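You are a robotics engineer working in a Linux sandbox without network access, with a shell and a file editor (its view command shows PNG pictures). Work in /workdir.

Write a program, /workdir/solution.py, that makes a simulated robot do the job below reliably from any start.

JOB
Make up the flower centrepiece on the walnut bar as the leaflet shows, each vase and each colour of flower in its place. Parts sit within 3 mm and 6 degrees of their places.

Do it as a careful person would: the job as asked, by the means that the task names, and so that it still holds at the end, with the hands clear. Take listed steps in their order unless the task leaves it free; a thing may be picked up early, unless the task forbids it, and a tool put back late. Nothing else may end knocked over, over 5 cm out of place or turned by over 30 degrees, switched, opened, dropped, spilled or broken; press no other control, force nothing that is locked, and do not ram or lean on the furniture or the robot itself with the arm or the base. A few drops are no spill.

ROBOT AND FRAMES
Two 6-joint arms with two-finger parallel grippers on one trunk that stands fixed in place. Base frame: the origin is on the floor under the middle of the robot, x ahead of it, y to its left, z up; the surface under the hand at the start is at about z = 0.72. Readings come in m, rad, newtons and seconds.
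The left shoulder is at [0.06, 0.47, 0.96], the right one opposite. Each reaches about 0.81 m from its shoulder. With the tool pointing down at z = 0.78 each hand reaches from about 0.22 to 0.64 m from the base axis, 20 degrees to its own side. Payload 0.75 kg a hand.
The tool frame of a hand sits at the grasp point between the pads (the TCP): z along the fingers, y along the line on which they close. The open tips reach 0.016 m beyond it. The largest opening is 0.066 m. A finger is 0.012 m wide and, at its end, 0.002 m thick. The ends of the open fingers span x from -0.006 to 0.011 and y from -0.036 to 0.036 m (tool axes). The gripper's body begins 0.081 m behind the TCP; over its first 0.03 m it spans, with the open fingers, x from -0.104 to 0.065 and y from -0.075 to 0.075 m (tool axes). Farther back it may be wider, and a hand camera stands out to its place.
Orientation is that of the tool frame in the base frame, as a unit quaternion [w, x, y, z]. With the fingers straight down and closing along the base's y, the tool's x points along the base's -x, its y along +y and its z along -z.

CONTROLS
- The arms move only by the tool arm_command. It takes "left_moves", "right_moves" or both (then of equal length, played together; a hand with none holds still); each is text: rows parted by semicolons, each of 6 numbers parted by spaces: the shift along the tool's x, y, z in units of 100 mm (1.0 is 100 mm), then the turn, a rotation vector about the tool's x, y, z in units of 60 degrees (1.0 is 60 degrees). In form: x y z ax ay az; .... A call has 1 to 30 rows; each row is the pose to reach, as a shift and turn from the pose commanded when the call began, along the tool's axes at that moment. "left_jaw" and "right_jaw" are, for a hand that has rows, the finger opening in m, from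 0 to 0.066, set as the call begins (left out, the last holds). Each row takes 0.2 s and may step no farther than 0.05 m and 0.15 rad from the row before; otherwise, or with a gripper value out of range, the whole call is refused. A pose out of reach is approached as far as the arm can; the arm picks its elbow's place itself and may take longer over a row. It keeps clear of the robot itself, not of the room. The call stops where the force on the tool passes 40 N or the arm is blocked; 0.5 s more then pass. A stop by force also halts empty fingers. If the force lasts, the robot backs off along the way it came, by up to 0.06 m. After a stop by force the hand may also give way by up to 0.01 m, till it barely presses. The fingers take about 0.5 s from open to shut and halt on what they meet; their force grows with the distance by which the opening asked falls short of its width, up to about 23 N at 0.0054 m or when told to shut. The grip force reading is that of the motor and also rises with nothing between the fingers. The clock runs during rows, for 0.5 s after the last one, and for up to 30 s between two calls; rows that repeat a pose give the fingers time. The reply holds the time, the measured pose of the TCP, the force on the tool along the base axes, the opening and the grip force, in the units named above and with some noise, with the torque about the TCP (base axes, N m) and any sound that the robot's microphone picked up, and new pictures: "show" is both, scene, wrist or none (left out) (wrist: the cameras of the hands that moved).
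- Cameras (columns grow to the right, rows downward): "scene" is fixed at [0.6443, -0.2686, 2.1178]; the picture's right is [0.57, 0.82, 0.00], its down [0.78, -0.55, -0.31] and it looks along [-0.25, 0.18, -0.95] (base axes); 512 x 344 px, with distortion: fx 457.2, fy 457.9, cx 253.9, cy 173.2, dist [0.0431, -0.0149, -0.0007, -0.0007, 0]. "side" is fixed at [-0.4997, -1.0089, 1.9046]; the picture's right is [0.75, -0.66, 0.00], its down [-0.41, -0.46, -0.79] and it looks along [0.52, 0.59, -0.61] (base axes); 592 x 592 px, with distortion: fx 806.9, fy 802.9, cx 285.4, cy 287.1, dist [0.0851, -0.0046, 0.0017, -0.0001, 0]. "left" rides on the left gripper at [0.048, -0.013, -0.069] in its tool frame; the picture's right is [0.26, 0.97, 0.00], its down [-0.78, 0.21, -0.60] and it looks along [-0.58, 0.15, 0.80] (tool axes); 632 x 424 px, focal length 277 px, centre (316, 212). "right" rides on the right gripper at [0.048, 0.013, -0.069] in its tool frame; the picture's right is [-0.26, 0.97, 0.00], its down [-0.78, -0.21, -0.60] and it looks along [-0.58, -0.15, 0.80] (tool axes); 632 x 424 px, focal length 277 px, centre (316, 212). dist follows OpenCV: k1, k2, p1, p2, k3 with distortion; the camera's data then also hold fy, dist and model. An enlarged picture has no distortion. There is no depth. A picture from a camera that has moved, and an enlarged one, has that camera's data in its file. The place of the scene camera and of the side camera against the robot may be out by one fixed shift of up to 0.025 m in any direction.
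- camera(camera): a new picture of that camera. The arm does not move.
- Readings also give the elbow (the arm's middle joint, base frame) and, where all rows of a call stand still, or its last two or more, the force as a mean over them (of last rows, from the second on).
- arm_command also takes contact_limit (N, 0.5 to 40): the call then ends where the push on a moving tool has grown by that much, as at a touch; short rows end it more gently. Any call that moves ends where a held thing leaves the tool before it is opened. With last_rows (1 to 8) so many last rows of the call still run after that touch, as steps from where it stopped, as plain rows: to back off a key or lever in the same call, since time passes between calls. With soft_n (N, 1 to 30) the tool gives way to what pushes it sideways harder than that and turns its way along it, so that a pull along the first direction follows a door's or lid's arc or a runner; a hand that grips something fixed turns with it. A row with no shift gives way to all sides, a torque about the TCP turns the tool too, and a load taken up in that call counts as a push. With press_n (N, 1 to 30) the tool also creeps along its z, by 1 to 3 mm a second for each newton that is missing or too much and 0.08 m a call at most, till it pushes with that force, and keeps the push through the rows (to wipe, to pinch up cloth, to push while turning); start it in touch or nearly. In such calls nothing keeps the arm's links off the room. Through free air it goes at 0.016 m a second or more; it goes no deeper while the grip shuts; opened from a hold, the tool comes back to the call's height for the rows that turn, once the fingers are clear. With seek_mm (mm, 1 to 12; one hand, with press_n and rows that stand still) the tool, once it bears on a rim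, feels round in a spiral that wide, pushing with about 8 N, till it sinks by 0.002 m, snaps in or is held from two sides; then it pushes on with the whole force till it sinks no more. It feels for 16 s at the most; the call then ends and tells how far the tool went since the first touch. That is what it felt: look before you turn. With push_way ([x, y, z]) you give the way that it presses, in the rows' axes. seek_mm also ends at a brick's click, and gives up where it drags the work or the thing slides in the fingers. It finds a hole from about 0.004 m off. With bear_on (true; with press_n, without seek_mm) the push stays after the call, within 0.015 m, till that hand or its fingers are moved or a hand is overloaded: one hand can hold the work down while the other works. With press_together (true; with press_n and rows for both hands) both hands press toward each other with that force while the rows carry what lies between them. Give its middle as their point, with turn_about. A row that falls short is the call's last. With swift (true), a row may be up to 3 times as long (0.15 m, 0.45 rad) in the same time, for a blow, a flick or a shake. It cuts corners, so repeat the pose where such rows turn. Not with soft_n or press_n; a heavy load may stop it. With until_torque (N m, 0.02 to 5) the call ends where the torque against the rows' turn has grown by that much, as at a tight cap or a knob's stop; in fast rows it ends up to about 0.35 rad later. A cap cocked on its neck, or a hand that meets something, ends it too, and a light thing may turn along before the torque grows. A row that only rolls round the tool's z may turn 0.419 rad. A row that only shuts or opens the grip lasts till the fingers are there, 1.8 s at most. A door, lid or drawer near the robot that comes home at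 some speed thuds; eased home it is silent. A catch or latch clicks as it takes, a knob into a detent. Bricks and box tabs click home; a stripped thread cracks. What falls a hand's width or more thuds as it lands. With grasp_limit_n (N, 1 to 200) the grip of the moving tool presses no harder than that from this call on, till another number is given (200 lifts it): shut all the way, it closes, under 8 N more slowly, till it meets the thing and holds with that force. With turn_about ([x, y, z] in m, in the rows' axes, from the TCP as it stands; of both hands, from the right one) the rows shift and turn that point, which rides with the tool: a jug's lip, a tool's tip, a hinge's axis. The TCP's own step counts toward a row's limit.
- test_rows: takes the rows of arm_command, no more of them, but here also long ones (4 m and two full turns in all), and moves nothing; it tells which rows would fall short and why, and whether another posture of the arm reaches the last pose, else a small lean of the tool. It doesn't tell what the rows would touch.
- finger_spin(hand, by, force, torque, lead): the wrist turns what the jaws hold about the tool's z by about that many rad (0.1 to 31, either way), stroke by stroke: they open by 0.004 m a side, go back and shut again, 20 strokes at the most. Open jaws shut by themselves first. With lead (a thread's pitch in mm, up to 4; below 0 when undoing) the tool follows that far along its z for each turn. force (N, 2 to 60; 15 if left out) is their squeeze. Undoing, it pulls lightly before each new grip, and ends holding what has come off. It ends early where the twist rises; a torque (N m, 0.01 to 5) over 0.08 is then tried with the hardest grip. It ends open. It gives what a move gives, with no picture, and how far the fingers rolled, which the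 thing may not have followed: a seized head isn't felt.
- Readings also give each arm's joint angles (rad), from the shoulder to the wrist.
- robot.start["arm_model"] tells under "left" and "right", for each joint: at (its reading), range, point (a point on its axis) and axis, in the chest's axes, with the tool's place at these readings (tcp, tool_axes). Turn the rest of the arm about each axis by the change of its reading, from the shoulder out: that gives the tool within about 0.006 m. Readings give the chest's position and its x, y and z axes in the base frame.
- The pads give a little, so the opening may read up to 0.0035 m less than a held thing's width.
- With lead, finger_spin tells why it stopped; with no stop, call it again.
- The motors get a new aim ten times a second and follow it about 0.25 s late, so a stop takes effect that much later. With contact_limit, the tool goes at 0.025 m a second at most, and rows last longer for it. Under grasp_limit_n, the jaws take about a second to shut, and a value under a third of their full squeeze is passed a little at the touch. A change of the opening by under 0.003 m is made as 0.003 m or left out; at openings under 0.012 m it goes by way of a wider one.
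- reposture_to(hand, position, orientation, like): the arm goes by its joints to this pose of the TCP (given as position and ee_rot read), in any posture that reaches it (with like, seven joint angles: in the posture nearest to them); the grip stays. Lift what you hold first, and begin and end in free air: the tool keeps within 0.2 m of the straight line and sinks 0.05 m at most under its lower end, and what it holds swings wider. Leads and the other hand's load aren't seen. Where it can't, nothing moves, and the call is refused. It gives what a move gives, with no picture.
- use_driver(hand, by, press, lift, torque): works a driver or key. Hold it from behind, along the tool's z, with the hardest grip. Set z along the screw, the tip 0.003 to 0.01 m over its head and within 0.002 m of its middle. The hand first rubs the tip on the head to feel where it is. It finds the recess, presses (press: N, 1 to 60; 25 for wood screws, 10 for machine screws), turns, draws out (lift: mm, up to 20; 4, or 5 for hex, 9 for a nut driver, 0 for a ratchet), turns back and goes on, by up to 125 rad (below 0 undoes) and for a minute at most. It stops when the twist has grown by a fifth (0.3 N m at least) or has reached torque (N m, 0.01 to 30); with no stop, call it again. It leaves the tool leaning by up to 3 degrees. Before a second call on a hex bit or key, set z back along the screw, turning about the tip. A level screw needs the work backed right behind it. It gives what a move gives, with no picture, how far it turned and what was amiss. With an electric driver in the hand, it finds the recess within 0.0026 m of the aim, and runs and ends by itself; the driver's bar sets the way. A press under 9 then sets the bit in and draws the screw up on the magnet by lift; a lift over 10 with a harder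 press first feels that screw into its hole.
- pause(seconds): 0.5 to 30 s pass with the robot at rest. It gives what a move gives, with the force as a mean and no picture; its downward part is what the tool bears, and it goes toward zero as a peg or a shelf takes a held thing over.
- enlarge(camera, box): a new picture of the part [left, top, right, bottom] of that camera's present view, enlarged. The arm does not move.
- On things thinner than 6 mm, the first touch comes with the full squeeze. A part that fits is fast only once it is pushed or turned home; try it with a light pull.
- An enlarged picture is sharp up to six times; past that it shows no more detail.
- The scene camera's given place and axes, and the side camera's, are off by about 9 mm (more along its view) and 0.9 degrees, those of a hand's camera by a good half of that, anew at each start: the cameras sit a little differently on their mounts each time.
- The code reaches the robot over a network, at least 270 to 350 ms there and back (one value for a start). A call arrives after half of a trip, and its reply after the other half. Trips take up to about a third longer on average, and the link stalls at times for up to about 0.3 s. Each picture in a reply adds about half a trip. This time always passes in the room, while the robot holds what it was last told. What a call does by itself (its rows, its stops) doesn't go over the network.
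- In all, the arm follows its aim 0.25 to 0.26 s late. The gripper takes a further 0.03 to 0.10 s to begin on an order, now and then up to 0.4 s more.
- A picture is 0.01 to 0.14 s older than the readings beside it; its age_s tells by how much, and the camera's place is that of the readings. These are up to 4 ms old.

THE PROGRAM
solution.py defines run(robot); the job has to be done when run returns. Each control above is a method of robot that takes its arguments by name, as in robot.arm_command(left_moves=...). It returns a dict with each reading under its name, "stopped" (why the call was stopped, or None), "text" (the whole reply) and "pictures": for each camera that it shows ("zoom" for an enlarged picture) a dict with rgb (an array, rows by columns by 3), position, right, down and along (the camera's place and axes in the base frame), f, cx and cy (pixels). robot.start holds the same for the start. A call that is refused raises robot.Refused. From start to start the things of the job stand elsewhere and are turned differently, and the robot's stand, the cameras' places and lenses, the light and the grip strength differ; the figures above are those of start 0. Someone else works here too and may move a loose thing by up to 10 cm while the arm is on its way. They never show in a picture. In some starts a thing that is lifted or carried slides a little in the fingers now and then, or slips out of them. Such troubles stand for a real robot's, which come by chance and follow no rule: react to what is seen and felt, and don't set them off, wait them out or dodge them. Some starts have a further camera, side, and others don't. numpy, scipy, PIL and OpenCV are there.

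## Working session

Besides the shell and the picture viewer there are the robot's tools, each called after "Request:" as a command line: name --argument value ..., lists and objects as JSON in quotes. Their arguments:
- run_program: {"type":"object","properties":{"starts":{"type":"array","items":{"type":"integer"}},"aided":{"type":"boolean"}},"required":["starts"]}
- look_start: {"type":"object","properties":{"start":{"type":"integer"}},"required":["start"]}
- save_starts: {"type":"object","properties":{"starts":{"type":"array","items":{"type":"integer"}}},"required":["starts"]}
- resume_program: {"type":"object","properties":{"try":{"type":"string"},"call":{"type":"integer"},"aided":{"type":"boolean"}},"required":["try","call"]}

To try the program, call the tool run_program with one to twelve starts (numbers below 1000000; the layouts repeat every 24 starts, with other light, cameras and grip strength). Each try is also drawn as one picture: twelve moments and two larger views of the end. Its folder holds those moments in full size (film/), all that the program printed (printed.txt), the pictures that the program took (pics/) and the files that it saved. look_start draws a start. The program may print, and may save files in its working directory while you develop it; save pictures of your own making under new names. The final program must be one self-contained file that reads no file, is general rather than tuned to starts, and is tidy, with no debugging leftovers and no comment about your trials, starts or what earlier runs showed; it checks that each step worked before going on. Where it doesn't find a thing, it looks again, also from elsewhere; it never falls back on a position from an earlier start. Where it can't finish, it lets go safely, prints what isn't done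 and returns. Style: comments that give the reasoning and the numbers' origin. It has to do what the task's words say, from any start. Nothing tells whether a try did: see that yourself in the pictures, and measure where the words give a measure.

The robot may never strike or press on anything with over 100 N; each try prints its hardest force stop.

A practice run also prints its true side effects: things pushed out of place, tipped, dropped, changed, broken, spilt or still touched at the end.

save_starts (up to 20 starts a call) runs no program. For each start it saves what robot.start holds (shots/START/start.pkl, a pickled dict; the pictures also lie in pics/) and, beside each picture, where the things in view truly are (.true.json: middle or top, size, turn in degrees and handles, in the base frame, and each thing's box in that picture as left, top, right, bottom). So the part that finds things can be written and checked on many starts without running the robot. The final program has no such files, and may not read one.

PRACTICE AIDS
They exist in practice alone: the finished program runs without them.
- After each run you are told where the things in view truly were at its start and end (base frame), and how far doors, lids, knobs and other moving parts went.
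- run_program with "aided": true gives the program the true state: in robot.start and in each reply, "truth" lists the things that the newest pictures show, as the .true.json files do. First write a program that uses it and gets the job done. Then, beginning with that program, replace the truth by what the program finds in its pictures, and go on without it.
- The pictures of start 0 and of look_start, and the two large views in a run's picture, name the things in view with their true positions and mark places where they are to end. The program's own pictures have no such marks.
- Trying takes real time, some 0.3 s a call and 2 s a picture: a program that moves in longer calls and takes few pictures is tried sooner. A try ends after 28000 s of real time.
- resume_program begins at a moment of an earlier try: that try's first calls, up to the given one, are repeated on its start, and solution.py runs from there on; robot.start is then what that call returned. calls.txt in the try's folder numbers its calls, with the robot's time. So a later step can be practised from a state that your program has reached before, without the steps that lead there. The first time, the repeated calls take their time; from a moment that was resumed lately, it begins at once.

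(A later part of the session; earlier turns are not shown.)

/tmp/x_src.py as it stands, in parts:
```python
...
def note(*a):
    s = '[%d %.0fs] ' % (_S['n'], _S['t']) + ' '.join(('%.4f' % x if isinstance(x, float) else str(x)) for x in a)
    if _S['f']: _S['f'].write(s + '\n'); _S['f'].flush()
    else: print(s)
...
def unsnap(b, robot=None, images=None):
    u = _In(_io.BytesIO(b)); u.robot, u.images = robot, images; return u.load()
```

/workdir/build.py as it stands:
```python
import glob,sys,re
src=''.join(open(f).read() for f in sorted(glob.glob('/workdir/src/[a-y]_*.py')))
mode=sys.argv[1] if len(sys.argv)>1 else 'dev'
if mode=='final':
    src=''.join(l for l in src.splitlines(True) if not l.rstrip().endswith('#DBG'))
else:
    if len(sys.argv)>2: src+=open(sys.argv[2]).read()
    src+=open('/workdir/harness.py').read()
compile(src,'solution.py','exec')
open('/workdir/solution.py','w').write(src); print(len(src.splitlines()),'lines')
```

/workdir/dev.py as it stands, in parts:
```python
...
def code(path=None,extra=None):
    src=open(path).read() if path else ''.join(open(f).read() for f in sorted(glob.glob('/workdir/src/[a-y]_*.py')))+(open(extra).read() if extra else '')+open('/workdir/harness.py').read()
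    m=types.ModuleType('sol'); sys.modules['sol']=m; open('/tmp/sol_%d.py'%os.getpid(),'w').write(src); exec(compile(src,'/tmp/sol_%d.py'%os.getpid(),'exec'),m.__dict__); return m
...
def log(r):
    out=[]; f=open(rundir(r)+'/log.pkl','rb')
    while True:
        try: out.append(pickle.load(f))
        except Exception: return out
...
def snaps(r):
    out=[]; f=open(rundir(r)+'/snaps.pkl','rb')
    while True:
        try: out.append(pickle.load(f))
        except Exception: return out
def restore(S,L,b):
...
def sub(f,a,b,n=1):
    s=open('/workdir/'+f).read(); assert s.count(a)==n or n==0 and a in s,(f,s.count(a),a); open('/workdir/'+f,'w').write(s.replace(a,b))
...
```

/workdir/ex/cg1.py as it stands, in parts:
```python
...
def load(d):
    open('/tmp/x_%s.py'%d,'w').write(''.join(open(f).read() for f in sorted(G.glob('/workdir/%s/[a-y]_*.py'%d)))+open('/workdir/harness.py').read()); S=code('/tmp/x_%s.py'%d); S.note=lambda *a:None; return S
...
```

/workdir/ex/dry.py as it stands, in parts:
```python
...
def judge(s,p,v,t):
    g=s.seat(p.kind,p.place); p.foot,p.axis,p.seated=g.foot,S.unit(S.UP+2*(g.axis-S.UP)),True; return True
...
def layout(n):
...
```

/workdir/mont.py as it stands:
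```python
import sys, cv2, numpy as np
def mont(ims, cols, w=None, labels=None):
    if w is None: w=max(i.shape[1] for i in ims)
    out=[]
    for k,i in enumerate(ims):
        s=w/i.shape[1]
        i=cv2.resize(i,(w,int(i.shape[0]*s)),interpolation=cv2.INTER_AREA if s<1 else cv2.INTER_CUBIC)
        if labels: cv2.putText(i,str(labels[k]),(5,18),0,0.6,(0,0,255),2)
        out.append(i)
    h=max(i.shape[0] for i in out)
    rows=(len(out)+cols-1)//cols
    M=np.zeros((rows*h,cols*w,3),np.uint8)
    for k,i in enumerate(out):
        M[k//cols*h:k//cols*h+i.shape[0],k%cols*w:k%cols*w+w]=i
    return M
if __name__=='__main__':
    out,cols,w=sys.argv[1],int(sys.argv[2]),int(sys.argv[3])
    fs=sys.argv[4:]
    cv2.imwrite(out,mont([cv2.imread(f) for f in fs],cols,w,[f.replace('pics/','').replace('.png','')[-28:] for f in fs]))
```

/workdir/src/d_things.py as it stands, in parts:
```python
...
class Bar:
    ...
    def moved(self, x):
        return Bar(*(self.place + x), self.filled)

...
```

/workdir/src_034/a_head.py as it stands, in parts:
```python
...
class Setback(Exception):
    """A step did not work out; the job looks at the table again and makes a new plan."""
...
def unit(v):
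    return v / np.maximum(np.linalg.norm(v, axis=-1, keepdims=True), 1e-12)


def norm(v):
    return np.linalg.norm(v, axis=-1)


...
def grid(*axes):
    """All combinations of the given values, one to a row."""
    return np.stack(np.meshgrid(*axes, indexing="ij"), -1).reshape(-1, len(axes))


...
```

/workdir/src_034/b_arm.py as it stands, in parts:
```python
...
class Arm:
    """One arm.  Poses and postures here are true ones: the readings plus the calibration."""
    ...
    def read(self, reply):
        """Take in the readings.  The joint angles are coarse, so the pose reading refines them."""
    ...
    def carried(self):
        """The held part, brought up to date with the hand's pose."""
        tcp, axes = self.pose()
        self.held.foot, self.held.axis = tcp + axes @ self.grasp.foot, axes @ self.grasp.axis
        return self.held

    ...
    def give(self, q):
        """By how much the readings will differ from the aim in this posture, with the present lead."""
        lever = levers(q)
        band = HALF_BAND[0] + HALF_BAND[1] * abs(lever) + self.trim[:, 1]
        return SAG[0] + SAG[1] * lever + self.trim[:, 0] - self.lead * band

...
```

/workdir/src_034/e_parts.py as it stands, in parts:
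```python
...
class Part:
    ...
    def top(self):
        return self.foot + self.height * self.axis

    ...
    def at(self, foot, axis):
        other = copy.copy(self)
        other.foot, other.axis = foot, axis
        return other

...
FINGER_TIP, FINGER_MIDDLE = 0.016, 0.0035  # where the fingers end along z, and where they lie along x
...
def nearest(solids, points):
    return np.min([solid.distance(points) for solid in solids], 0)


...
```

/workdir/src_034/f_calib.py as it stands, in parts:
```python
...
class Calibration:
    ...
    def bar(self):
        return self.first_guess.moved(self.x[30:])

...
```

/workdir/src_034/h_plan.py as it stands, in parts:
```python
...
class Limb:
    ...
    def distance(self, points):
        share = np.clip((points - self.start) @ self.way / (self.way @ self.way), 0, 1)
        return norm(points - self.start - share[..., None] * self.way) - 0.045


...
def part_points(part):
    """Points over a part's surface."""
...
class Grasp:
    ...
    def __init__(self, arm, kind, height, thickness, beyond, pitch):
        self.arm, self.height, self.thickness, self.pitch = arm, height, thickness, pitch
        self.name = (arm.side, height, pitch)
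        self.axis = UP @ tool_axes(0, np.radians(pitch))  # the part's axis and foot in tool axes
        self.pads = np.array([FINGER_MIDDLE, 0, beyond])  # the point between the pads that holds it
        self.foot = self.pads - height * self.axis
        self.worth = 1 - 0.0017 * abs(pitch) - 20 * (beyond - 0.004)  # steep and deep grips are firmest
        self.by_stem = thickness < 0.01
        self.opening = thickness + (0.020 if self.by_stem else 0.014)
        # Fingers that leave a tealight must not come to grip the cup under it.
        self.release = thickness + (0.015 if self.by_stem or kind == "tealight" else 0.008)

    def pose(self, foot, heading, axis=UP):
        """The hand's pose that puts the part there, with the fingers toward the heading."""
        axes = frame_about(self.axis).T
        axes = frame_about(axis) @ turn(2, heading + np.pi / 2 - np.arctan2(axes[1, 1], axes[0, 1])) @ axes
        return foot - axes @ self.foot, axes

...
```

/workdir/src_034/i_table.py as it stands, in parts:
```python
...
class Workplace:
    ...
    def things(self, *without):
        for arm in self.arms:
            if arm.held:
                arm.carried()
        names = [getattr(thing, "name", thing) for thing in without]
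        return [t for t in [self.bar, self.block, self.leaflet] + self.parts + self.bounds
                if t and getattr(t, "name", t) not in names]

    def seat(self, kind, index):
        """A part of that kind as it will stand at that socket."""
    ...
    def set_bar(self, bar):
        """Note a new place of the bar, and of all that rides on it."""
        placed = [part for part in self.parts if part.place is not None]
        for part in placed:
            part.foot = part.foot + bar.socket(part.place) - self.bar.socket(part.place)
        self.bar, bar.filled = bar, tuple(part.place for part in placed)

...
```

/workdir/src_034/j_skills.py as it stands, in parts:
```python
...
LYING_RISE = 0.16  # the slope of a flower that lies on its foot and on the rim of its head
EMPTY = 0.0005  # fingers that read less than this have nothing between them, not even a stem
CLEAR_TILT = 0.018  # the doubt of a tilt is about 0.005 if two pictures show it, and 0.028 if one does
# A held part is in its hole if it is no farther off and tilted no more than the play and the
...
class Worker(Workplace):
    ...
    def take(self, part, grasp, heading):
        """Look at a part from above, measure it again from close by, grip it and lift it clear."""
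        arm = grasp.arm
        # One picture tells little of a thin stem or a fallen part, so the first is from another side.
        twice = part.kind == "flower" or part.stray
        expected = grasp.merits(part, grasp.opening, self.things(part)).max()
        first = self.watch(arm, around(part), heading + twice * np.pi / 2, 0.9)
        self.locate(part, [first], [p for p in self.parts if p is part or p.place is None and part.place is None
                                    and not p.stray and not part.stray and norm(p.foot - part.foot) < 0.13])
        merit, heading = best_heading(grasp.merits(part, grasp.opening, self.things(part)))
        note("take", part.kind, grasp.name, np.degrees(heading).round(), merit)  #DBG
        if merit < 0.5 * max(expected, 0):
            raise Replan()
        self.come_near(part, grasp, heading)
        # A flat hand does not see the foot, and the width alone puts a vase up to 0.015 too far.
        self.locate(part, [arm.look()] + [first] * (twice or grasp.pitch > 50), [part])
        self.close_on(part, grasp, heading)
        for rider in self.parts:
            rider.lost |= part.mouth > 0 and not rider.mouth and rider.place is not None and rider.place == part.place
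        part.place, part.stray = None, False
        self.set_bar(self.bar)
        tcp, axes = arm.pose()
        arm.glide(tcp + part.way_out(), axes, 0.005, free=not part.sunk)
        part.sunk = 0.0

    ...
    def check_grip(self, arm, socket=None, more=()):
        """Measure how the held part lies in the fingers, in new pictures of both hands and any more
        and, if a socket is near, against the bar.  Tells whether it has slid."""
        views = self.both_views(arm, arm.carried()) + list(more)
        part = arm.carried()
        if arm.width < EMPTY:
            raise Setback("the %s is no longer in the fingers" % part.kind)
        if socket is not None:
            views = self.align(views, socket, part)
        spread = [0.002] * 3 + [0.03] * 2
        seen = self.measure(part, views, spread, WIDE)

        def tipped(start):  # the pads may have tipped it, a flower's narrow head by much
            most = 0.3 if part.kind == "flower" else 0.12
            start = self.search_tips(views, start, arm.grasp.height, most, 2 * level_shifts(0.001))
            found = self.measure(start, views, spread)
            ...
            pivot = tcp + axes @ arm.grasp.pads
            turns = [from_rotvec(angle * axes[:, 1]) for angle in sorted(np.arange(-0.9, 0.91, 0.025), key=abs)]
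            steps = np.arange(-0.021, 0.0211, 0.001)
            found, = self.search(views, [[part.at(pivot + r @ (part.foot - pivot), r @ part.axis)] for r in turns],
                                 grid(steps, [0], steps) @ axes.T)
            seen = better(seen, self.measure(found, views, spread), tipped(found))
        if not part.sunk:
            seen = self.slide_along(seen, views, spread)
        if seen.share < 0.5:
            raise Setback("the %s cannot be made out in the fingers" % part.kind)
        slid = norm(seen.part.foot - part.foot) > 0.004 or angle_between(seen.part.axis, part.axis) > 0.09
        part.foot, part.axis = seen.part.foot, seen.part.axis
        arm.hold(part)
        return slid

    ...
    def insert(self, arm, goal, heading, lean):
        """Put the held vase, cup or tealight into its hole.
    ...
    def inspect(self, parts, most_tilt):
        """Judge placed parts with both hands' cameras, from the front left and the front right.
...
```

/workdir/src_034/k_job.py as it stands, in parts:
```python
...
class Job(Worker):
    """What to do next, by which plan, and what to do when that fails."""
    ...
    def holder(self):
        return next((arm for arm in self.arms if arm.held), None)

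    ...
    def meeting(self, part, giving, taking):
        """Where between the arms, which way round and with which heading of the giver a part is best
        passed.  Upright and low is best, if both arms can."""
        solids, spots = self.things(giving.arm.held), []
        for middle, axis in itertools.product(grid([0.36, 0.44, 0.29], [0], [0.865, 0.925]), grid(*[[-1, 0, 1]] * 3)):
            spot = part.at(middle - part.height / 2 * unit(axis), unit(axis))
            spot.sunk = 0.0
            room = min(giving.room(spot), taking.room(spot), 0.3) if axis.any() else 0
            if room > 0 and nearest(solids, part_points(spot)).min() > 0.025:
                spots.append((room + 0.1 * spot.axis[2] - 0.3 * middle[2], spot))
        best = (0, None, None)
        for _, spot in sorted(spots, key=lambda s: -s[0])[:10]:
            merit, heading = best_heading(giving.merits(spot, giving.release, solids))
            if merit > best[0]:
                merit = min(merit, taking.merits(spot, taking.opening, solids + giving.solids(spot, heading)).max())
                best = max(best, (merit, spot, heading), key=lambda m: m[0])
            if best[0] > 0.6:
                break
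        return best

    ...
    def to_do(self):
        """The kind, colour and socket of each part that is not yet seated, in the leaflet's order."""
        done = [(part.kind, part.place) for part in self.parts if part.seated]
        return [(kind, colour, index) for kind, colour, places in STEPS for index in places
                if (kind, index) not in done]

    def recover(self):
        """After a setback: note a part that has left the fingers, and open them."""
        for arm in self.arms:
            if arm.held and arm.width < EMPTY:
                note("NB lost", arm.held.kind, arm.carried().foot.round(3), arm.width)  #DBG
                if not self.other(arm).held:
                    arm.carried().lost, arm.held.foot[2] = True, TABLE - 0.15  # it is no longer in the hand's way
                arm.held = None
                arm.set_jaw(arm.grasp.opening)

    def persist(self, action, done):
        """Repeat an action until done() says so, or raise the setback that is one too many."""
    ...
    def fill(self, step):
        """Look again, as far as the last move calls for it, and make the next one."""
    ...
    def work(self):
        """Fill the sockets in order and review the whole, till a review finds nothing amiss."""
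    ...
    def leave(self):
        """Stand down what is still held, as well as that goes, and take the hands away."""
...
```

View /workdir/v/m.png

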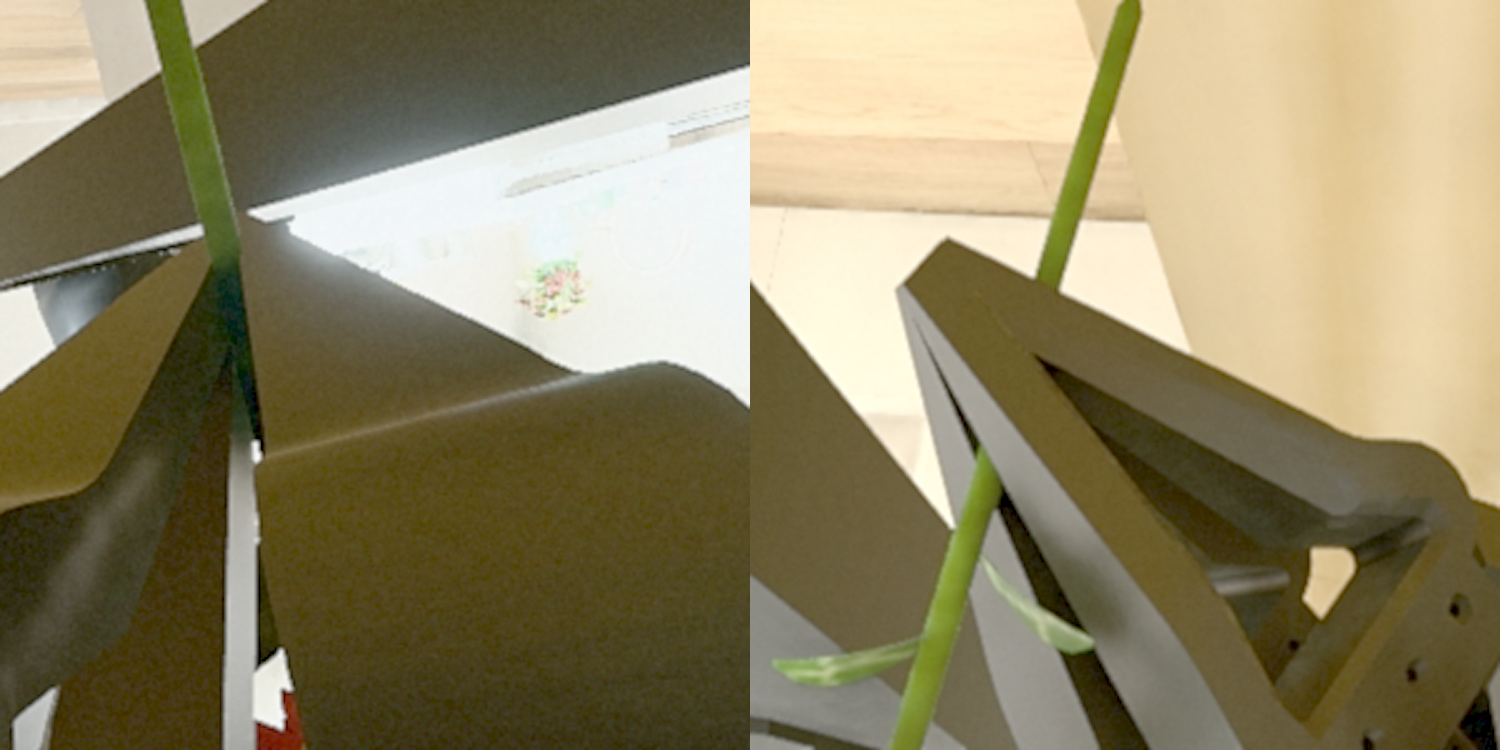

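```bash
cd /workdir && cat ex/dry.py; cat > ex/ho.py <<'E'
import sys; sys.path.insert(0,'/workdir')
from dev import *
import re,pickle
for r in sorted(sum([glob.glob('/workdir/runs/%s_*'%a) for a in sys.argv[1:]],[])):
    if not os.path.exists(r+'/notes.txt'): continue
    hs=[(int(m[1]),m[2]) for m in re.finditer(r'\[(\d+) \d+s\] hand over (.*)',open(r+'/notes.txt').read())]
    if not hs: continue
    place=pickle.load(open(r+'/ov.pkl','rb'))[1]
    f=open(r+'/log.pkl','rb'); n=-1; out=[]
    while True:
        try: name,k,rep=pickle.load(f)
        except Exception: break
        n+=1
        for m,t in hs:
            if m==n:
                p=rep['right_position']; out.append('x%.2f(%.2f) z%.2f m%s'%(p[0],place[0]-p[0],p[2],t[:4]))
    print(r[-8:],place[:2].round(2),' | '.join(out))
E
python3 ex/ho.py 031 032 033 035
```

```text
"""planner + travel dry run on saved overviews (no robot)"""
import sys; sys.path.insert(0,'/workdir')
import dev,numpy as np,pickle,glob,cv2,time,os,traceback
S=dev.code(); V=int(os.environ.get('V',0)); N=[]
def note(*a):
    N.append(a)
    if V: print(*[round(x,3) if isinstance(x,float) else x for x in a])
S.note=note
class R: Refused=KeyError
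def send(s,aims,jaw=None,**k):
    if jaw is not None: s.jaw=s.width=jaw
def follow(s,path,free=True,jaw=None):
    S.apart=min(S.apart,S.clearance(s,np.array(path),s.width,S.arm_solids(S.J.other(s)),floor=0).min())
    s.joints=path[-1]-s.calibration[:6]; S.rows+=len(path); send(s,0,jaw)
S.Arm.follow=follow; S.Arm.send=send; S.Arm.look=lambda *a:None; S.rows=0
S.Job.locate=lambda *a:None
def cg(s,arm,socket=None,more=()):
    p=arm.carried()
    if p.kind=='tealight' and p.sunk: p.foot=s.seat(p.kind,socket).foot; arm.hold(p)
S.Job.check_grip=cg
_close=S.Job.close_on
def close_on(s,part,grasp,heading):
    a=grasp.arm; a.set_jaw=lambda w,**k:setattr(a,'width',w or grasp.thickness); _close(s,part,grasp,heading); del a.set_jaw
S.Job.close_on=close_on
def judge(s,p,v,t):
    g=s.seat(p.kind,p.place); p.foot,p.axis,p.seated=g.foot,S.unit(S.UP+2*(g.axis-S.UP)),True; return True
S.Job.judge=judge
def layout(n):
    fs=[f for f in sorted(glob.glob('/workdir/runs/*/ov.pkl')) if int(f.split('start')[1].split('/')[0])%24==n]
    if not fs: return None
    d,b,cal,_=pickle.load(open(fs[-1],'rb')); v=S.View.__new__(S.View); v.__dict__=d; v.smooth=cv2.GaussianBlur(v.rgb.astype(np.float32),(0,0),.7)
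    r=R(); r.start=dev.log(fs[-1].split('/')[-2])[0][2]; J=S.J=S.Job(r); S.apart=1; S.Job.find_bar=lambda s:None
    for a,c in zip(J.arms,cal): a.calibration=c; a.joints=a.parked()-c[:6]; a.settle_at=lambda q:None
    J.camera.look=lambda *a:None; J.camera.calibrate=lambda b:None; J.camera.overview=lambda *a:v; J.find_bar=lambda:None
    S.spot_bar=lambda *a:S.Bar(*b); S.Calibration.from_above=S.Calibration.settle=lambda s:s.first_guess; S.Calibration.add=lambda s,*a:None; J.hidden_from=lambda *a:None
    J.prepare(); J.survey=lambda:J.park(*J.arms); return J
if __name__=='__main__':
  for n in map(int,sys.argv[1:]):
    S.rows=0; J=layout(n); t=time.time(); out=[]
    if J is None: continue
    S.MOST_SETBACKS=2; J.align=lambda *a:None; sj=S.Arm.set_jaw; S.Arm.set_jaw=lambda a,w:setattr(a,'width',w or .012); N.clear(); J.draw_bar_near(); S.Arm.set_jaw=sj; out+=[str(a) for a in N if a[0].startswith('NB')]
    while J.to_do():
        step=J.to_do()[0]; N.clear(); ok=True
        try: J.persist(lambda:J.fill(step),lambda:step not in J.to_do())
        except S.Setback: ok=False
        sb=['{%s}'%a[1] for a in N if a[0]=='SETBACK']
        if not ok:
            out.append('\n   %s%d FAIL %s'%(step[0][:2],step[2],sb[0]))
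            p=[a.held for a in J.arms if a.held] or [p for p in J.parts if (p.kind,p.colour,p.place)==(step[0],step[1],None)]
            for a in J.arms: a.held=None; a.joints=a.parked()-a.calibration[:6]
            if not p: break
            p=p[0]; p.place=step[2]; judge(J,p,0,0); J.set_bar(J.bar); continue
        pl=[a for a in N if a[0]=='=== plan']; ins=[a for a in N if a[0]=='insert'][-1]; worst=min(a[3] for a in N if a[0]=='way')
        g=J.arms[ins[3]=='right'].grasp.name
        out.append('%s%d:%s%s%d%s%s%s%s'%(step[0][:2],step[2],'>'*sum(a[0]=='stood' for a in N)+'h'*sum(a[0]=='hand over' for a in N),ins[3][0].upper(),10*pl[-1][7],'-'*bool(ins[4]<0),'s'*bool(step[0]=='flower' and g[1]<.1),'!'*bool(worst<-.003),''.join(sb)))
    N.clear(); J.park(*J.arms); J.review(5); out.append(str([(a[1][0],round(a[2],2),a[3],a[4].round().tolist()) for a in N if a[0]=='watch'])+' apart %.3f'%S.apart)
    print(n,J.bar.place.round(2),'%ds %d rows'%(time.time()-t,S.rows),' '.join(out),flush=True)
_start88 [ 0.48 -0.02] x0.36(0.12) z0.86 m0.99
_start89 [ 0.51 -0.05] x0.36(0.15) z0.86 m0.91
_start90 [ 0.47 -0.05] x0.38(0.09) z0.88 m0.97Traceback (most recent call last):
  File "/workdir/ex/ho.py", line 16, in <module>
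    p=rep['right_position']; out.append('x%.2f(%.2f) z%.2f m%s'%(p[0],place[0]-p[0],p[2],t[:4]))
      ~~~^^^^^^^^^^^^^^^^^^
KeyError: 'right_position'
```

```bash
cd /workdir && sed -i "s/        n+=1/        n+=1; last=rep.get('right_position') or (last if n else None)/; s/p=rep\['right_position'\]/p=last/" ex/ho.py && python3 ex/ho.py 031 032 033 035; grep -h "hand over" runs/03[1235]_*/notes.txt | cut -d' ' -f6- | sort | uniq -c | sort -rn | head -30
```

```text
_start88 [ 0.48 -0.02] x0.36(0.12) z0.86 m0.99
_start89 [ 0.51 -0.05] x0.36(0.15) z0.86 m0.91
_start90 [ 0.47 -0.05] x0.38(0.09) z0.88 m0.97
_start91 [ 0.46 -0.04] x0.28(0.18) z0.85 m0.99
_start92 [ 0.44 -0.02] x0.31(0.13) z0.88 m1.00
_start93 [ 0.47 -0.04] x0.36(0.11) z0.86 m0.99
_start94 [ 0.63 -0.11] x0.37(0.26) z0.87 m1.03
_start95 [ 0.51 -0.02] x0.36(0.15) z0.86 m1.02 | x0.35(0.15) z0.86 m0.91
_start96 [ 0.49 -0.03] x0.36(0.13) z0.85 m0.98
_start97 [ 0.6  -0.08] x0.36(0.24) z0.86 m1.04
start100 [ 0.51 -0.03] x0.34(0.17) z0.84 m1.00
start101 [ 0.46 -0.03] x0.38(0.08) z0.87 m1.05 | x0.31(0.16) z0.87 m1.04 | x0.36(0.10) z0.85 m0.91
start102 [ 0.48 -0.01] x0.28(0.20) z0.86 m0.99
start103 [ 0.59 -0.03] x0.36(0.23) z0.86 m0.84 | x0.44(0.15) z0.87 m1.07 | x0.35(0.24) z0.93 m0.93
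start104 [ 0.48 -0.02] x0.35(0.13) z0.84 m1.00 | x0.29(0.20) z0.85 m0.98 | x0.36(0.13) z0.86 m0.96
start105 [0.56 0.03] x0.37(0.19) z0.87 m1.00 | x0.45(0.11) z0.87 m1.02 | x0.37(0.19) z0.85 m0.94
start106 [ 0.47 -0.01] x0.36(0.11) z0.86 m1.01 | x0.29(0.18) z0.85 m0.99 | x0.35(0.11) z0.86 m0.95
start107 [ 0.47 -0.03] x0.35(0.12) z0.84 m1.01 | x0.28(0.19) z0.84 m0.99
_start98 [ 0.47 -0.04] x0.30(0.18) z0.87 m1.00 | x0.35(0.12) z0.85 m0.96
_start99 [ 0.49 -0.06] x0.37(0.12) z0.86 m1.00
start108 [ 0.5  -0.04] x0.34(0.16) z0.84 m1.03 | x0.35(0.16) z0.85 m1.01 | x0.35(0.16) z0.87 m0.96
start109 [ 0.49 -0.05] x0.28(0.21) z0.85 m0.99
start110 [ 0.48 -0.03] x0.36(0.12) z0.86 m1.01 | x0.29(0.19) z0.86 m0.99 | x0.35(0.13) z0.85 m0.95
start111 [0.5  0.02] x0.44(0.06) z0.85 m0.99 | x0.29(0.21) z0.85 m0.98 | x0.35(0.15) z0.86 m0.97
start112 [ 0.48 -0.02] x0.36(0.12) z0.86 m1.05
start113 [ 0.51 -0.05] x0.29(0.22) z0.86 m1.00
start114 [ 0.47 -0.05] x0.38(0.09) z0.88 m1.01
start118 [ 0.63 -0.11] x0.37(0.26) z0.87 m1.03
start121 [ 0.6  -0.07] x0.36(0.24) z0.86 m1.04
start127 [ 0.59 -0.03] x0.36(0.23) z0.86 m0.85 | x0.36(0.23) z0.85 m1.01 | x0.37(0.23) z0.87 m1.03 | x0.36(0.23) z0.87 m0.99
start135 [0.5  0.02] x0.29(0.21) z0.85 m0.98 | x0.36(0.14) z0.85 m1.01 | x0.36(0.14) z0.85 m1.02
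start142 [ 0.63 -0.11] x0.36(0.27) z0.85 m0.71
start145 [ 0.6  -0.08] x0.36(0.24) z0.86 m1.03
start151 [ 0.59 -0.03] x0.36(0.23) z0.87 m1.04 | x0.36(0.23) z0.86 m1.01 | x0.36(0.23) z0.86 m1.00
     31 ('left', 0.126, 30) ('right', 0.055, 62) [0. 0. 1.]
      9 ('left', 0.126, 72) ('right', 0.055, 62) [0. 0. 1.]
      8 ('left', 0.126, 40) ('right', 0.055, 62) [0. 0. 1.]
      5 ('left', 0.126, 50) ('right', 0.055, 62) [0. 0. 1.]
      3 ('left', 0.126, 80) ('right', 0.055, 62) [0. 0. 1.]
      1 ('left', 0.126, 62) ('right', 0.055, 62) [0. 0. 1.]
      1 ('left', 0.126, 62) ('right', 0.055, 50) [0. 0. 1.]
      1 ('left', 0.126, 62) ('right', 0.025, 110) [0.  0.7 0.7]
      1 ('left', 0.073, 65) ('right', 0.126, 40) [0. 0. 1.]
```

```bash
cd /workdir && python3 - <<'E'
import dev
dev.sub('src/j_skills.py','''EMPTY = 0.0005  # fingers that read less than this have nothing between them, not even a stem
''','''EMPTY = 0.0005  # fingers that read less than this have nothing between their tips, not even a stem
WEDGE = np.array([FINGER_MIDDLE, 0, -0.012])  # but shut fingers gape behind, and here they still hold one
''')
dev.sub('src/j_skills.py','''        part = arm.carried()
        if arm.width < EMPTY:
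            raise Setback("the %s is no longer in the fingers" % part.kind)
''','''        part, (tcp, axes), shut = arm.carried(), arm.pose(), arm.width < EMPTY
        if shut and not arm.grasp.by_stem:
            raise Setback("the %s is no longer in the fingers" % part.kind)
''')
dev.sub('src/j_skills.py','''            tcp, axes = arm.pose()
            pivot = tcp + axes @ arm.grasp.pads
''','''            pivot = tcp + axes @ (WEDGE if shut else arm.grasp.pads)
''')
dev.sub('src/j_skills.py','''        if seen.share < 0.5:
            raise Setback("the %s cannot be made out in the fingers" % part.kind)
''','''        arm.grasp.wedged = shut and seen.share > 0.6 and seen.part.distance(tcp + axes @ WEDGE) < 0.008
        if shut: note("NB shut", arm.grasp.wedged, seen.share, (1000 * (seen.part.foot + arm.grasp.height * seen.part.axis - tcp) @ axes).round(1))  #DBG
        if seen.share < 0.5 or shut and not arm.grasp.wedged:
            raise Setback("the %s cannot be made out in the fingers" % part.kind)
''')
dev.sub('src/h_plan.py','''        self.by_stem = thickness < 0.01
''','''        self.by_stem = thickness < 0.01
        self.wedged = False  # whether a stem has slid so far in that the fingertips have shut before it
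''')
dev.sub('src/k_job.py','''            if arm.held and arm.width < EMPTY:
''','''            if arm.held and arm.width < EMPTY and not arm.grasp.wedged:
''')
dev.sub('src/k_job.py','''        passed.  Upright and low is best, if both arms can."""
        solids, spots = self.things(giving.arm.held), []
        for middle, axis in itertools.product(grid([0.36, 0.44, 0.29], [0], [0.865, 0.925]), grid(*[[-1, 0, 1]] * 3)):
            spot = part.at(middle - part.height / 2 * unit(axis), unit(axis))
            spot.sunk = 0.0
            room = min(giving.room(spot), taking.room(spot), 0.3) if axis.any() else 0
            if room > 0 and nearest(solids, part_points(spot)).min() > 0.025:
                spots.append((room + 0.1 * spot.axis[2] - 0.3 * middle[2], spot))
''','''        passed.  Upright and low is best, and just before the bar: the table ends about 0.22 before
        its middle, and what slips there falls on the floor."""
        solids, spots = self.things(giving.arm.held), []
        for before, z, *axis in grid([0.06, 0.11, 0.16, 0.22], [0.865, 0.925], *[[-1, 0, 1]] * 3):
            axis = unit(np.array(axis))
            spot = part.at([self.bar.top[0] - before, 0, z] - part.height / 2 * axis, axis)
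            spot.sunk = 0.0
            room = min(giving.room(spot), taking.room(spot), 0.3) if axis.any() else 0
            if room > 0 and nearest(solids, part_points(spot)).min() > 0.025:
                spots.append((room + 0.1 * axis[2] + 0.2 * (axis[2] == 1) - 0.3 * z - 2 * abs(before - 0.11), spot))
''')
E
grep -n "DBG" src/i_table.py | head -20; cat ex/dry2.py | head -40
```

```text
85:        note("way", arm.side, height, best[0])  #DBG
130:                note("watch", arm.side, _, distance[i], np.degrees([bearings[i] - bearing, slopes[i]]))  #DBG
183:        snap("align", self, but, views, socket)  #DBG
192:        note("align", agreed, shown, (1000 * x[:3]).round(1), (1000 * x[3:].reshape(-1, 6)[:, :3]).round(1).tolist())  #DBG
204:        snap("measure", self, part, views, spread, reaches)  #DBG
213:        note("measure", part.kind, np.stack([agreed, shown], 1).tolist(), (1000 * x[:5]).round(1), "%.2f %.3f" % (share, doubt))  #DBG
214:        _S['last'] = sights, x, agreed, shown  #DBG
"""dry run of using real fallen parts: poses from the notes of drop tests"""
import sys,re; sys.path.insert(0,'/workdir'); sys.path.insert(0,'/workdir/ex')
from dry import *
P={'72':['tall .496 .104 .764 -.38 .93 .02','short .456 .002 .763 -.55 -.84 0','cup .403 -.072 .747 -.58 -.6 .56','cup .39 -.052 .749 .77 0 -.64','red .525 -.313 .733 .97 .17 .16','white .23 -.311 .785 0 0 -1'],
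'73':['tall .381 .037 .733 .84 .54 0','short .43 .121 .733 -.81 .58 0','tealight .393 .087 .738 -.63 .77 0','red .583 -.402 .835 0 0 -1'],
'74':['tall .37 .104 .733 .19 .98 0','short .461 -.022 .759 -.86 -.32 -.39','cup .319 -.077 .744 .47 .88 0','red .7 -.457 .733 -.83 -.54 .16'],
'75':['tall .466 -.011 .763 .34 -.94 0','red .608 .017 .733 -.12 -.98 .16'],
'76':['short .489 .081 .763 .34 .94 0','tealight .46 .006 .759 0 0 1','white .656 -.357 .733 -.68 .73 .16'],
'77':['tall .386 .13 .733 -.96 .28 0','short .456 .041 .763 -.68 .73 0','cup .409 -.049 .768 0 0 1','red .461 -.242 .786 0 0 -1','red .418 .272 .732 -.82 -.55 .15'],
'78':['tall .535 .005 .763 -.8 .6 0','cup .392 -.119 .744 -.98 -.22 0','red .692 -.378 .731 -.83 .54 .16'],'79':['tall .614 -.009 .802 0 0 1']}
def trial(J,kind,colour,mid,ax):
    step=[s for s in J.to_do() if s[:2]==(kind,colour)][int(kind!='flower')]
    for s in J.to_do():
        if s==step: break
        p=[p for p in J.parts if (p.kind,p.colour,p.place)==(s[0],s[1],None)][0]; p.place=s[2]; judge(J,p,0,0); p.sunk=J.seat(p.kind,p.place).sunk
    J.set_bar(J.bar); p=[p for p in J.parts if (p.kind,p.colour,p.place)==(kind,colour,None)][0]
    p.axis=S.unit(ax); p.foot=mid-p.height/2*p.axis; p.sunk=0.; p.stray=True
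    for o in J.parts:
        if o is not p and o.distance(S.part_points(p)).min()<0: o.foot=o.foot+[0,0,-.5]
    def survey():
        J.park(*J.arms)
        for q in J.parts:
            if q.lost: q.lost=False; q.stray=True; q.foot=q.foot+S.UP*(S.TABLE-S.part_points(q)[:,2].min())
    J.survey=survey; N.clear(); ok='ok'; S.MOST_SETBACKS=2; J.align=lambda *a:None
    try: J.persist(lambda:J.fill(step),lambda:step not in J.to_do())
    except S.Setback: ok='FAIL'
    o=[]
    for a in N:
        if a[0]=='take': o.append('T%s%g/%d:%.1f'%(a[2][0][0],a[2][1],a[2][2],a[4]))
        if a[0]=='hand over': o.append('H%s%g/%d:%.1f'%(a[2][0][0],a[2][1],a[2][2],a[1]))
        if a[0]=='stood': o.append('>')
        if a[0]=='SETBACK': o.append('{%s}'%str(a[1])[:22])
        if a[0].startswith('NB'): o.append('<%s>'%a[0][3:])
    return ok+('' if p.place is not None else ' unused')+' '+' '.join(o)
if __name__=='__main__':
  for k in sys.argv[1:]:
    k,*only=k.split(':'); J0=layout(int(k)%24); import copy
    for i,x in enumerate(P[k]):
        if only and str(i) not in only[0]: continue
        J=S.J=copy.copy(J0); J.parts=[copy.copy(p) for p in J0.parts]
```

```bash
cd /workdir && python3 - <<'E'
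import dev
dev.sub('src/j_skills.py','''        part, (tcp, axes), shut = arm.carried(), arm.pose(), arm.width < EMPTY
        if shut and not arm.grasp.by_stem:
            raise Setback("the %s is no longer in the fingers" % part.kind)
''','''        expected, (tcp, axes), shut = arm.carried().foot, arm.pose(), arm.width < EMPTY
        if shut:
            if not arm.grasp.by_stem:
                raise Setback("the %s is no longer in the fingers" % arm.held.kind)
            arm.grasp.foot, arm.grasp.pads = arm.grasp.foot + WEDGE - arm.grasp.pads, WEDGE
        part = arm.carried()
''')
dev.sub('src/j_skills.py','''            pivot = tcp + axes @ (WEDGE if shut else arm.grasp.pads)
''','''            pivot = tcp + axes @ arm.grasp.pads
''')
dev.sub('src/j_skills.py','''        slid = norm(seen.part.foot - part.foot) > 0.004 or''','''        slid = norm(seen.part.foot - expected) > 0.004 or''')
E
sed -n '/def check_grip/,/return slid/p' src/j_skills.py
cat > ex/t12.py <<'E'


def run(robot):
    """resume of 034_start135 at call 789 with the state of the logged try of the same start"""
    f = open('/workdir/runs/035_start135/snaps.pkl', 'rb')
    while True:
        n, tag, b = _pk.load(f)
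        if tag == 'advance':
            a = unsnap(b, robot)
            if a[1:] == ('flower', 'red', 1) and a[0].holder(): break
    job = a[0]
    job.troubles = (Setback, robot.Refused, ValueError, IndexError, cv2.error); job.in_order = None
    for arm in job.arms:
        arm.read(robot.start); arm.lead = np.zeros(6); arm.aim = arm.joints - arm.give(arm.q); arm.aim_known = False
        if arm.grasp: arm.grasp.wedged = False
    note('state', n, job.holder().grasp.name, job.to_do())
    job.informed = False
    job.prepare = job.draw_bar_near = lambda: None
    globals()['dump'] = lambda job: None
    job.work(); job.leave(); print(job.to_do())
E
python3 - <<'E'
import sys; sys.path.insert(0,'/workdir')
from dev import *
S=code(); L=log('035_start135')
for n,tag,b in snaps('035_start135'):
    if tag=='advance':
        try: a=restore(S,L,b)
        except Exception as e: print('err',e); break
        if a[1]=='flower': print(n,a[1:],a[0].holder() and a[0].holder().grasp.name,[(p.colour,p.foot[:2].round(2)) for p in a[0].parts if p.colour=='red'])
E
```

```text
    def check_grip(self, arm, socket=None, more=()):
        """Measure how the held part lies in the fingers, in new pictures of both hands and any more
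        and, if a socket is near, against the bar.  Tells whether it has slid."""
        views = self.both_views(arm, arm.carried()) + list(more)
        expected, (tcp, axes), shut = arm.carried().foot, arm.pose(), arm.width < EMPTY
        if shut:
            if not arm.grasp.by_stem:
                raise Setback("the %s is no longer in the fingers" % arm.held.kind)
            arm.grasp.foot, arm.grasp.pads = arm.grasp.foot + WEDGE - arm.grasp.pads, WEDGE
        part = arm.carried()
        if socket is not None:
            views = self.align(views, socket, part)
        spread = [0.002] * 3 + [0.03] * 2
        seen = self.measure(part, views, spread, WIDE)

        def tipped(start):  # the pads may have tipped it, a flower's narrow head by much
            most = 0.3 if part.kind == "flower" else 0.12
            start = self.search_tips(views, start, arm.grasp.height, most, 2 * level_shifts(0.001))
            found = self.measure(start, views, spread)
            # If only one picture shows a flower, any tilt along that view fits it.
            return seen if part.kind == "flower" and found.doubt > CLEAR_TILT else found
        if seen.share < 0.78:
            seen = better(seen, tipped(part))
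        if seen.share < 0.75:  # it may have slid between the pads and turned about the line that joins them
            pivot = tcp + axes @ arm.grasp.pads
            turns = [from_rotvec(angle * axes[:, 1]) for angle in sorted(np.arange(-0.9, 0.91, 0.025), key=abs)]
            steps = np.arange(-0.021, 0.0211, 0.001)
            found, = self.search(views, [[part.at(pivot + r @ (part.foot - pivot), r @ part.axis)] for r in turns],
                                 grid(steps, [0], steps) @ axes.T)
            seen = better(seen, self.measure(found, views, spread), tipped(found))
        if not part.sunk:
            seen = self.slide_along(seen, views, spread)
        arm.grasp.wedged = shut and seen.share > 0.6 and seen.part.distance(tcp + axes @ WEDGE) < 0.008
        if shut: note("NB shut", arm.grasp.wedged, seen.share, (1000 * (seen.part.foot + arm.grasp.height * seen.part.axis - tcp) @ axes).round(1))  #DBG
        if seen.share < 0.5 or shut and not arm.grasp.wedged:
            raise Setback("the %s cannot be made out in the fingers" % part.kind)
        slid = norm(seen.part.foot - expected) > 0.004 or angle_between(seen.part.axis, part.axis) > 0.09
        part.foot, part.axis = seen.part.foot, seen.part.axis
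        arm.hold(part)
        return slid
718 ('flower', 'red', 3) None [('red', array([ 0.52, -0.35])), ('red', array([ 0.41, -0.35])), ('red', array([ 0.58, -0.3 ]))]
728 ('flower', 'red', 3) ('right', 0.126, 50) [('red', array([ 0.52, -0.36])), ('red', array([ 0.41, -0.34])), ('red', array([ 0.58, -0.3 ]))]
757 ('flower', 'red', 1) None [('red', array([0.53, 0.02])), ('red', array([ 0.52, -0.35])), ('red', array([ 0.58, -0.3 ]))]
766 ('flower', 'red', 1) ('right', 0.055, 62) [('red', array([0.53, 0.02])), ('red', array([ 0.52, -0.35])), ('red', array([ 0.58, -0.3 ]))]
791 ('flower', 'red', 1) ('left', 0.126, 30) [('red', array([0.53, 0.02])), ('red', array([ 0.29, -0.  ])), ('red', array([ 0.58, -0.3 ]))]
823 ('flower', 'red', 5) None [('red', array([0.53, 0.02])), ('red', array([0.54, 0.12])), ('red', array([ 0.58, -0.3 ]))]
831 ('flower', 'red', 5) ('right', 0.126, 30) [('red', array([0.53, 0.02])), ('red', array([0.54, 0.12])), ('red', array([ 0.59, -0.29]))]
857 ('flower', 'yellow', 0) None [('red', array([0.53, 0.02])), ('red', array([0.54, 0.12])), ('red', array([ 0.52, -0.08]))]
866 ('flower', 'yellow', 0) ('right', 0.055, 62) [('red', array([0.53, 0.02])), ('red', array([0.54, 0.12])), ('red', array([ 0.52, -0.08]))]
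886 ('flower', 'yellow', 0) ('left', 0.126, 30) [('red', array([0.53, 0.02])), ('red', array([0.54, 0.12])), ('red', array([ 0.52, -0.08]))]
917 ('flower', 'yellow', 6) None [('red', array([0.53, 0.02])), ('red', array([0.54, 0.12])), ('red', array([ 0.52, -0.08]))]
926 ('flower', 'yellow', 6) ('right', 0.126, 30) [('red', array([0.53, 0.02])), ('red', array([0.54, 0.12])), ('red', array([ 0.52, -0.08]))]
959 ('flower', 'white', 2) None [('red', array([0.53, 0.02])), ('red', array([0.54, 0.12])), ('red', array([ 0.52, -0.08]))]
970 ('flower', 'white', 2) ('right', 0.055, 62) [('red', array([0.53, 0.02])), ('red', array([0.54, 0.12])), ('red', array([ 0.52, -0.08]))]
989 ('flower', 'white', 2) ('left', 0.126, 72) [('red', array([0.53, 0.02])), ('red', array([0.54, 0.12])), ('red', array([ 0.52, -0.08]))]
1017 ('flower', 'white', 4) None [('red', array([0.53, 0.02])), ('red', array([0.54, 0.12])), ('red', array([ 0.52, -0.08]))]
1027 ('flower', 'white', 4) ('right', 0.126, 72) [('red', array([0.53, 0.02])), ('red', array([0.54, 0.12])), ('red', array([ 0.52, -0.08]))]
```

```bash
cd /workdir && (python3 ex/dry.py 0 1 2 3 4 5 6 7 8 9 10 11 > /tmp/d0.txt 2>&1 & python3 ex/dry.py 12 13 14 15 16 17 18 19 20 21 22 23 > /tmp/d1.txt 2>&1; wait); cat /tmp/d0.txt /tmp/d1.txt | sed -E 's/ta1.*(fl3)/\1/; s/\[\(.*\)\]//' | cut -c1-200
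```

```text
Still running in the background as job /tmp/bash_jobs.1000/92a552dd6092 (pid 24610).
```

```bash
cat /tmp/d0.txt /tmp/d1.txt | sed -E 's/ta1.*(fl3)/\1/; s/\[\(.*\)\]//' | cut -c1-200; ps aux | grep dry | head -3
```

```text
0 [ 0.49 -0.03 -1.4 ] 153s 5248 rows fl3:R9 fl1:hL8! fl5:R9 fl0:hL7 fl6:R7 fl2:R6 fl4:R7  apart 0.009
1 [ 0.6  -0.08 -1.66] 107s 5317 rows fl3:R8 fl1:R4 fl5:R9 fl0:hL6 fl6:R7 fl2:R3 fl4:R6  apart 0.014
2 [ 0.47 -0.04 -1.84] 141s 4932 rows fl3:R8 fl1:R5 fl5:R9 fl0:hL7 fl6:R7 fl2:hL7! fl4:R7  apart 0.006
3 [ 0.49 -0.06 -1.52] 146s 5004 rows fl3:R9 fl1:R7 fl5:R9 fl0:hL7 fl6:R6 fl2:R6 fl4:R7  apart 0.011
4 [ 0.51 -0.03 -1.48] 140s 4845 rows fl3:R9 fl1:R5 fl5:R9 fl0:hL7 fl6:R7 fl2:R5 fl4:R7  apart 0.009
5 [ 0.46 -0.03 -1.8 ] 149s 4935 rows fl3:R8 fl1:R5 fl5:R9 fl0:hL7 fl6:R7 fl2:hL5!{the right hand finds no place to look from} fl4:R7  apart 0.008
6 [ 0.48 -0.01 -1.45] 135s 4902 rows fl3:R9 fl1:R6 fl5:R9 fl0:hL7 fl6:R7 fl2:R5 fl4:R7  apart 0.010
7 [ 0.59 -0.03 -1.76] 97s 5190 rows fl3:R6 fl1:hL8 fl5:R9 fl0:hL7 fl6:R7 fl2:hL5! fl4:R5  apart 0.010
12 [ 0.5  -0.04 -1.7 ] 133s 4786 rows fl3:R8 fl1:hL9 fl5:R9 fl0:hL7 fl6:R7 fl2:R4 
   fl4 FAIL {no flower is to be seen}  apart 0.011
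13 [ 0.49 -0.05 -1.75] 136s 5094 rows fl3:R9 fl1:R6 fl5:R9 fl0:hL7 fl6:R7 fl2:R4 fl4:R7  apart 0.009
14 [ 0.48 -0.03 -1.76] 157s 5110 rows fl3:R8 fl1:hL9 fl5:R9 fl0:hL7 fl6:R7 fl2:hL7! fl4:R7  apart 0.011
15 [ 0.5   0.02 -1.69] 137s 4853 rows fl3:R8 fl1:hL9 fl5:R8 fl0:hL7 fl6:R7 fl2:hL7! fl4:R5  apart 0.006
16 [ 0.48 -0.02 -1.38] 134s 4823 rows fl3:R9 fl1:R7 fl5:R9 fl0:hL7 fl6:R7 fl2:R6 fl4:R7  apart 0.012
17 [ 0.51 -0.05 -1.49] 145s 5036 rows fl3:R9 fl1:R7 fl5:R9 fl0:hL7 fl6:R7 fl2:R5 fl4:R7  apart 0.009
18 [ 0.47 -0.05 -1.33] 141s 4885 rows fl3:R9 fl1:R8 fl5:R9 fl0:R5 fl6:R7 fl2:R7 fl4:R6  apart 0.011
19 [ 0.46 -0.04 -1.69] 147s 5148 rows fl3:R9 fl1:R7 fl5:R9 fl0:hL7 fl6:R7 fl2:R5 fl4:R7  apart 0.009
agent    24947  0.0  0.0   4320  2700 ?        S    09:05   0:00 grep dry
```

```bash
cd /workdir && kill -- -$(cat /tmp/bash_jobs.1000/92a552dd6092/pid); cat > ex/dry3.py <<'E'
"""dry run of the flowers alone"""
import sys; sys.path.insert(0,'/workdir'); sys.path.insert(0,'/workdir/ex')
from dry import *
import inspect
_way=S.Job.way; _fol=S.Arm.follow; W=[]
def way(s,arm,goal,width):
    r=_way(s,arm,goal,width); s._last=(r[0],[f.function for f in inspect.stack()[1:4]]); return r
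def fol(s,path,**k):
    l=getattr(S.J,'_last',None)
    if l and l[0]<-.001: N.append(('TIGHT',s.side[0],round(1000*l[0]),'/'.join(l[1])))
    S.J._last=None; _fol(s,path,**k)
S.Job.way=way; S.Arm.follow=fol
_ho=S.Job.hand_over
def ho(s,giver,spot,heading,grasp):
    N.append(('HO',round(s.bar.top[0]-spot.middle[0],2),round(spot.middle[2],2),round(spot.axis[2],1))); _ho(s,giver,spot,heading,grasp)
S.Job.hand_over=ho
S.Job.watch_=S.Job.watch
for n in map(int,sys.argv[1:]):
    J=layout(n); t=time.time(); out=[]; S.MOST_SETBACKS=2; J.align=lambda *a:None
    if n==22: J.set_bar(J.bar.moved(np.array([-.04,.005,0])))
    for s in J.to_do():
        if s[0]=='flower': break
        p=[p for p in J.parts if (p.kind,p.colour,p.place)==(s[0],s[1],None)][0]; p.place=s[2]; judge(J,p,0,0); p.sunk=J.seat(p.kind,p.place).sunk
    J.set_bar(J.bar)
    while J.to_do():
        step=J.to_do()[0]; N.clear()
        try: J.persist(lambda:J.fill(step),lambda:step not in J.to_do())
        except S.Setback: out.append('FAIL %s'%[a[1] for a in N if a[0]=='SETBACK'][0]); break
        o=[('{%s}'%a[1] if a[0]=='SETBACK' else 'm%.2f'%a[1] if a[0]=='hand over' else str(tuple(map(str,a[1:]))).replace("'",'')) for a in N if a[0] in('SETBACK','HO','TIGHT','hand over')]
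        if o: out.append('fl%d:'%step[2]+' '.join(o))
    print(n,'%ds'%(time.time()-t),' | '.join(out),'apart %.3f'%S.apart,flush=True)
E
(python3 ex/dry3.py 0 5 7 > /tmp/d0.txt 2>&1 & python3 ex/dry3.py 2 14 22 > /tmp/d1.txt 2>&1; wait); cat /tmp/d0.txt /tmp/d1.txt
```

```text
0 46s fl1:(0.11, 0.86, 1.0) m0.99 | fl0:(r, -1, travel/come_near/take) (0.11, 0.86, 1.0) m0.70 apart 0.009
5 45s fl0:(0.11, 0.86, 1.0) m0.98 | fl2:(0.11, 0.86, 1.0) m1.03 {the right hand finds no place to look from} apart 0.008
7 27s fl1:(0.11, 0.92, 1.0) m1.08 | fl0:(0.11, 0.92, 1.0) m1.07 | fl2:(0.11, 0.86, 1.0) m0.79 apart 0.010
2 39s fl0:(0.11, 0.86, 1.0) m0.85 | fl2:(0.11, 0.86, 1.0) m0.97 apart 0.006
14 43s fl1:(0.16, 0.86, 1.0) m1.00 | fl0:(0.16, 0.86, 1.0) m1.00 | fl2:(0.11, 0.86, 1.0) m0.94 apart 0.011
22 18s fl0:(0.11, 0.86, 1.0) m1.04 apart 0.013
```

```bash
cd /workdir && (V=1 python3 ex/dry3.py 5 > /tmp/d0.txt 2>&1 & python3 ex/dry3.py 1 3 4 6 8 > /tmp/d1.txt 2>&1; wait); awk '/=== plan flower white 2/{p=1} /=== plan flower white 4/{p=0} p' /tmp/d0.txt | cut -c1-150; cat /tmp/d1.txt
```

```text
=== plan flower white 2 free 0.706 direct 0.407 relay 0.706
way right 0.78 0.017
watch right 0.829 0.17 [-175.2179   56.    ]
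take flower ('right', 0.055, 62) 88.0 0.921
way right 0.78 0.002
shut [0. 0. 0.] 0.004
=== plan flower white 2 held 0.706 direct 0.0 relay 0.706
way right 0.99 0.002
way left 0.78 0.015
watch left 0.788 0.17 [155.7943  20.    ]
hand over 1.029 ('left', 0.126, 72) ('right', 0.055, 62) [0. 0. 1.]
way left 1.02 0.004
shut [-0.  0. -0.] 0.04
=== plan flower white 2 held 0.706 direct 0.706 relay 0.0
way left 1.08 0.005
way right 1.17 -0.011
way right 1.17 -0.007
way right 1.17 -0.006
way right 1.17 -0.006
way right 1.17 -0.009
way right 1.17 -0.003
way right 1.17 -0.007
way right 1.17 -0.007
way right 1.17 -0.005
way right 1.17 -0.004
way right 1.17 -0.004
way right 1.17 -0.007
SETBACK the right hand finds no place to look from 
way right 0.93 0.0
=== plan flower white 2 held 0.693 direct 0.529 relay 0.0
way left 0.78 0.007
way right 0.78 0.032
watch right 0.687 0.33 [19.2532 28.    ]
insert flower 2 left 0 [-1.03  0.6   1.48  1.64  0.77 -1.99]
lowered [ 0.  -1.5  6. ] [ 0.  -1.7]
home [-0.1 -1.6  1. ] [ 0.3 -1.5]
inserted flower 2 0
way left 0.78 0.005
way right 0.78 0.035
1 18s fl0:(0.11, 0.86, 1.0) m1.06 apart 0.014
3 30s fl0:(0.11, 0.86, 1.0) m1.00 apart 0.013
4 36s fl0:(0.16, 0.86, 1.0) m1.05 apart 0.010
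6 29s fl0:(0.11, 0.86, 1.0) m0.74 apart 0.010
8 42s fl1:(0.16, 0.86, 1.0) m1.00 | fl0:(0.16, 0.86, 1.0) m1.00 | fl2:(0.11, 0.86, 1.0) m0.95 apart 0.010
```

```bash
cd /workdir; python3 build.py dev ex/t12.py
```

```text
2835 lines
```

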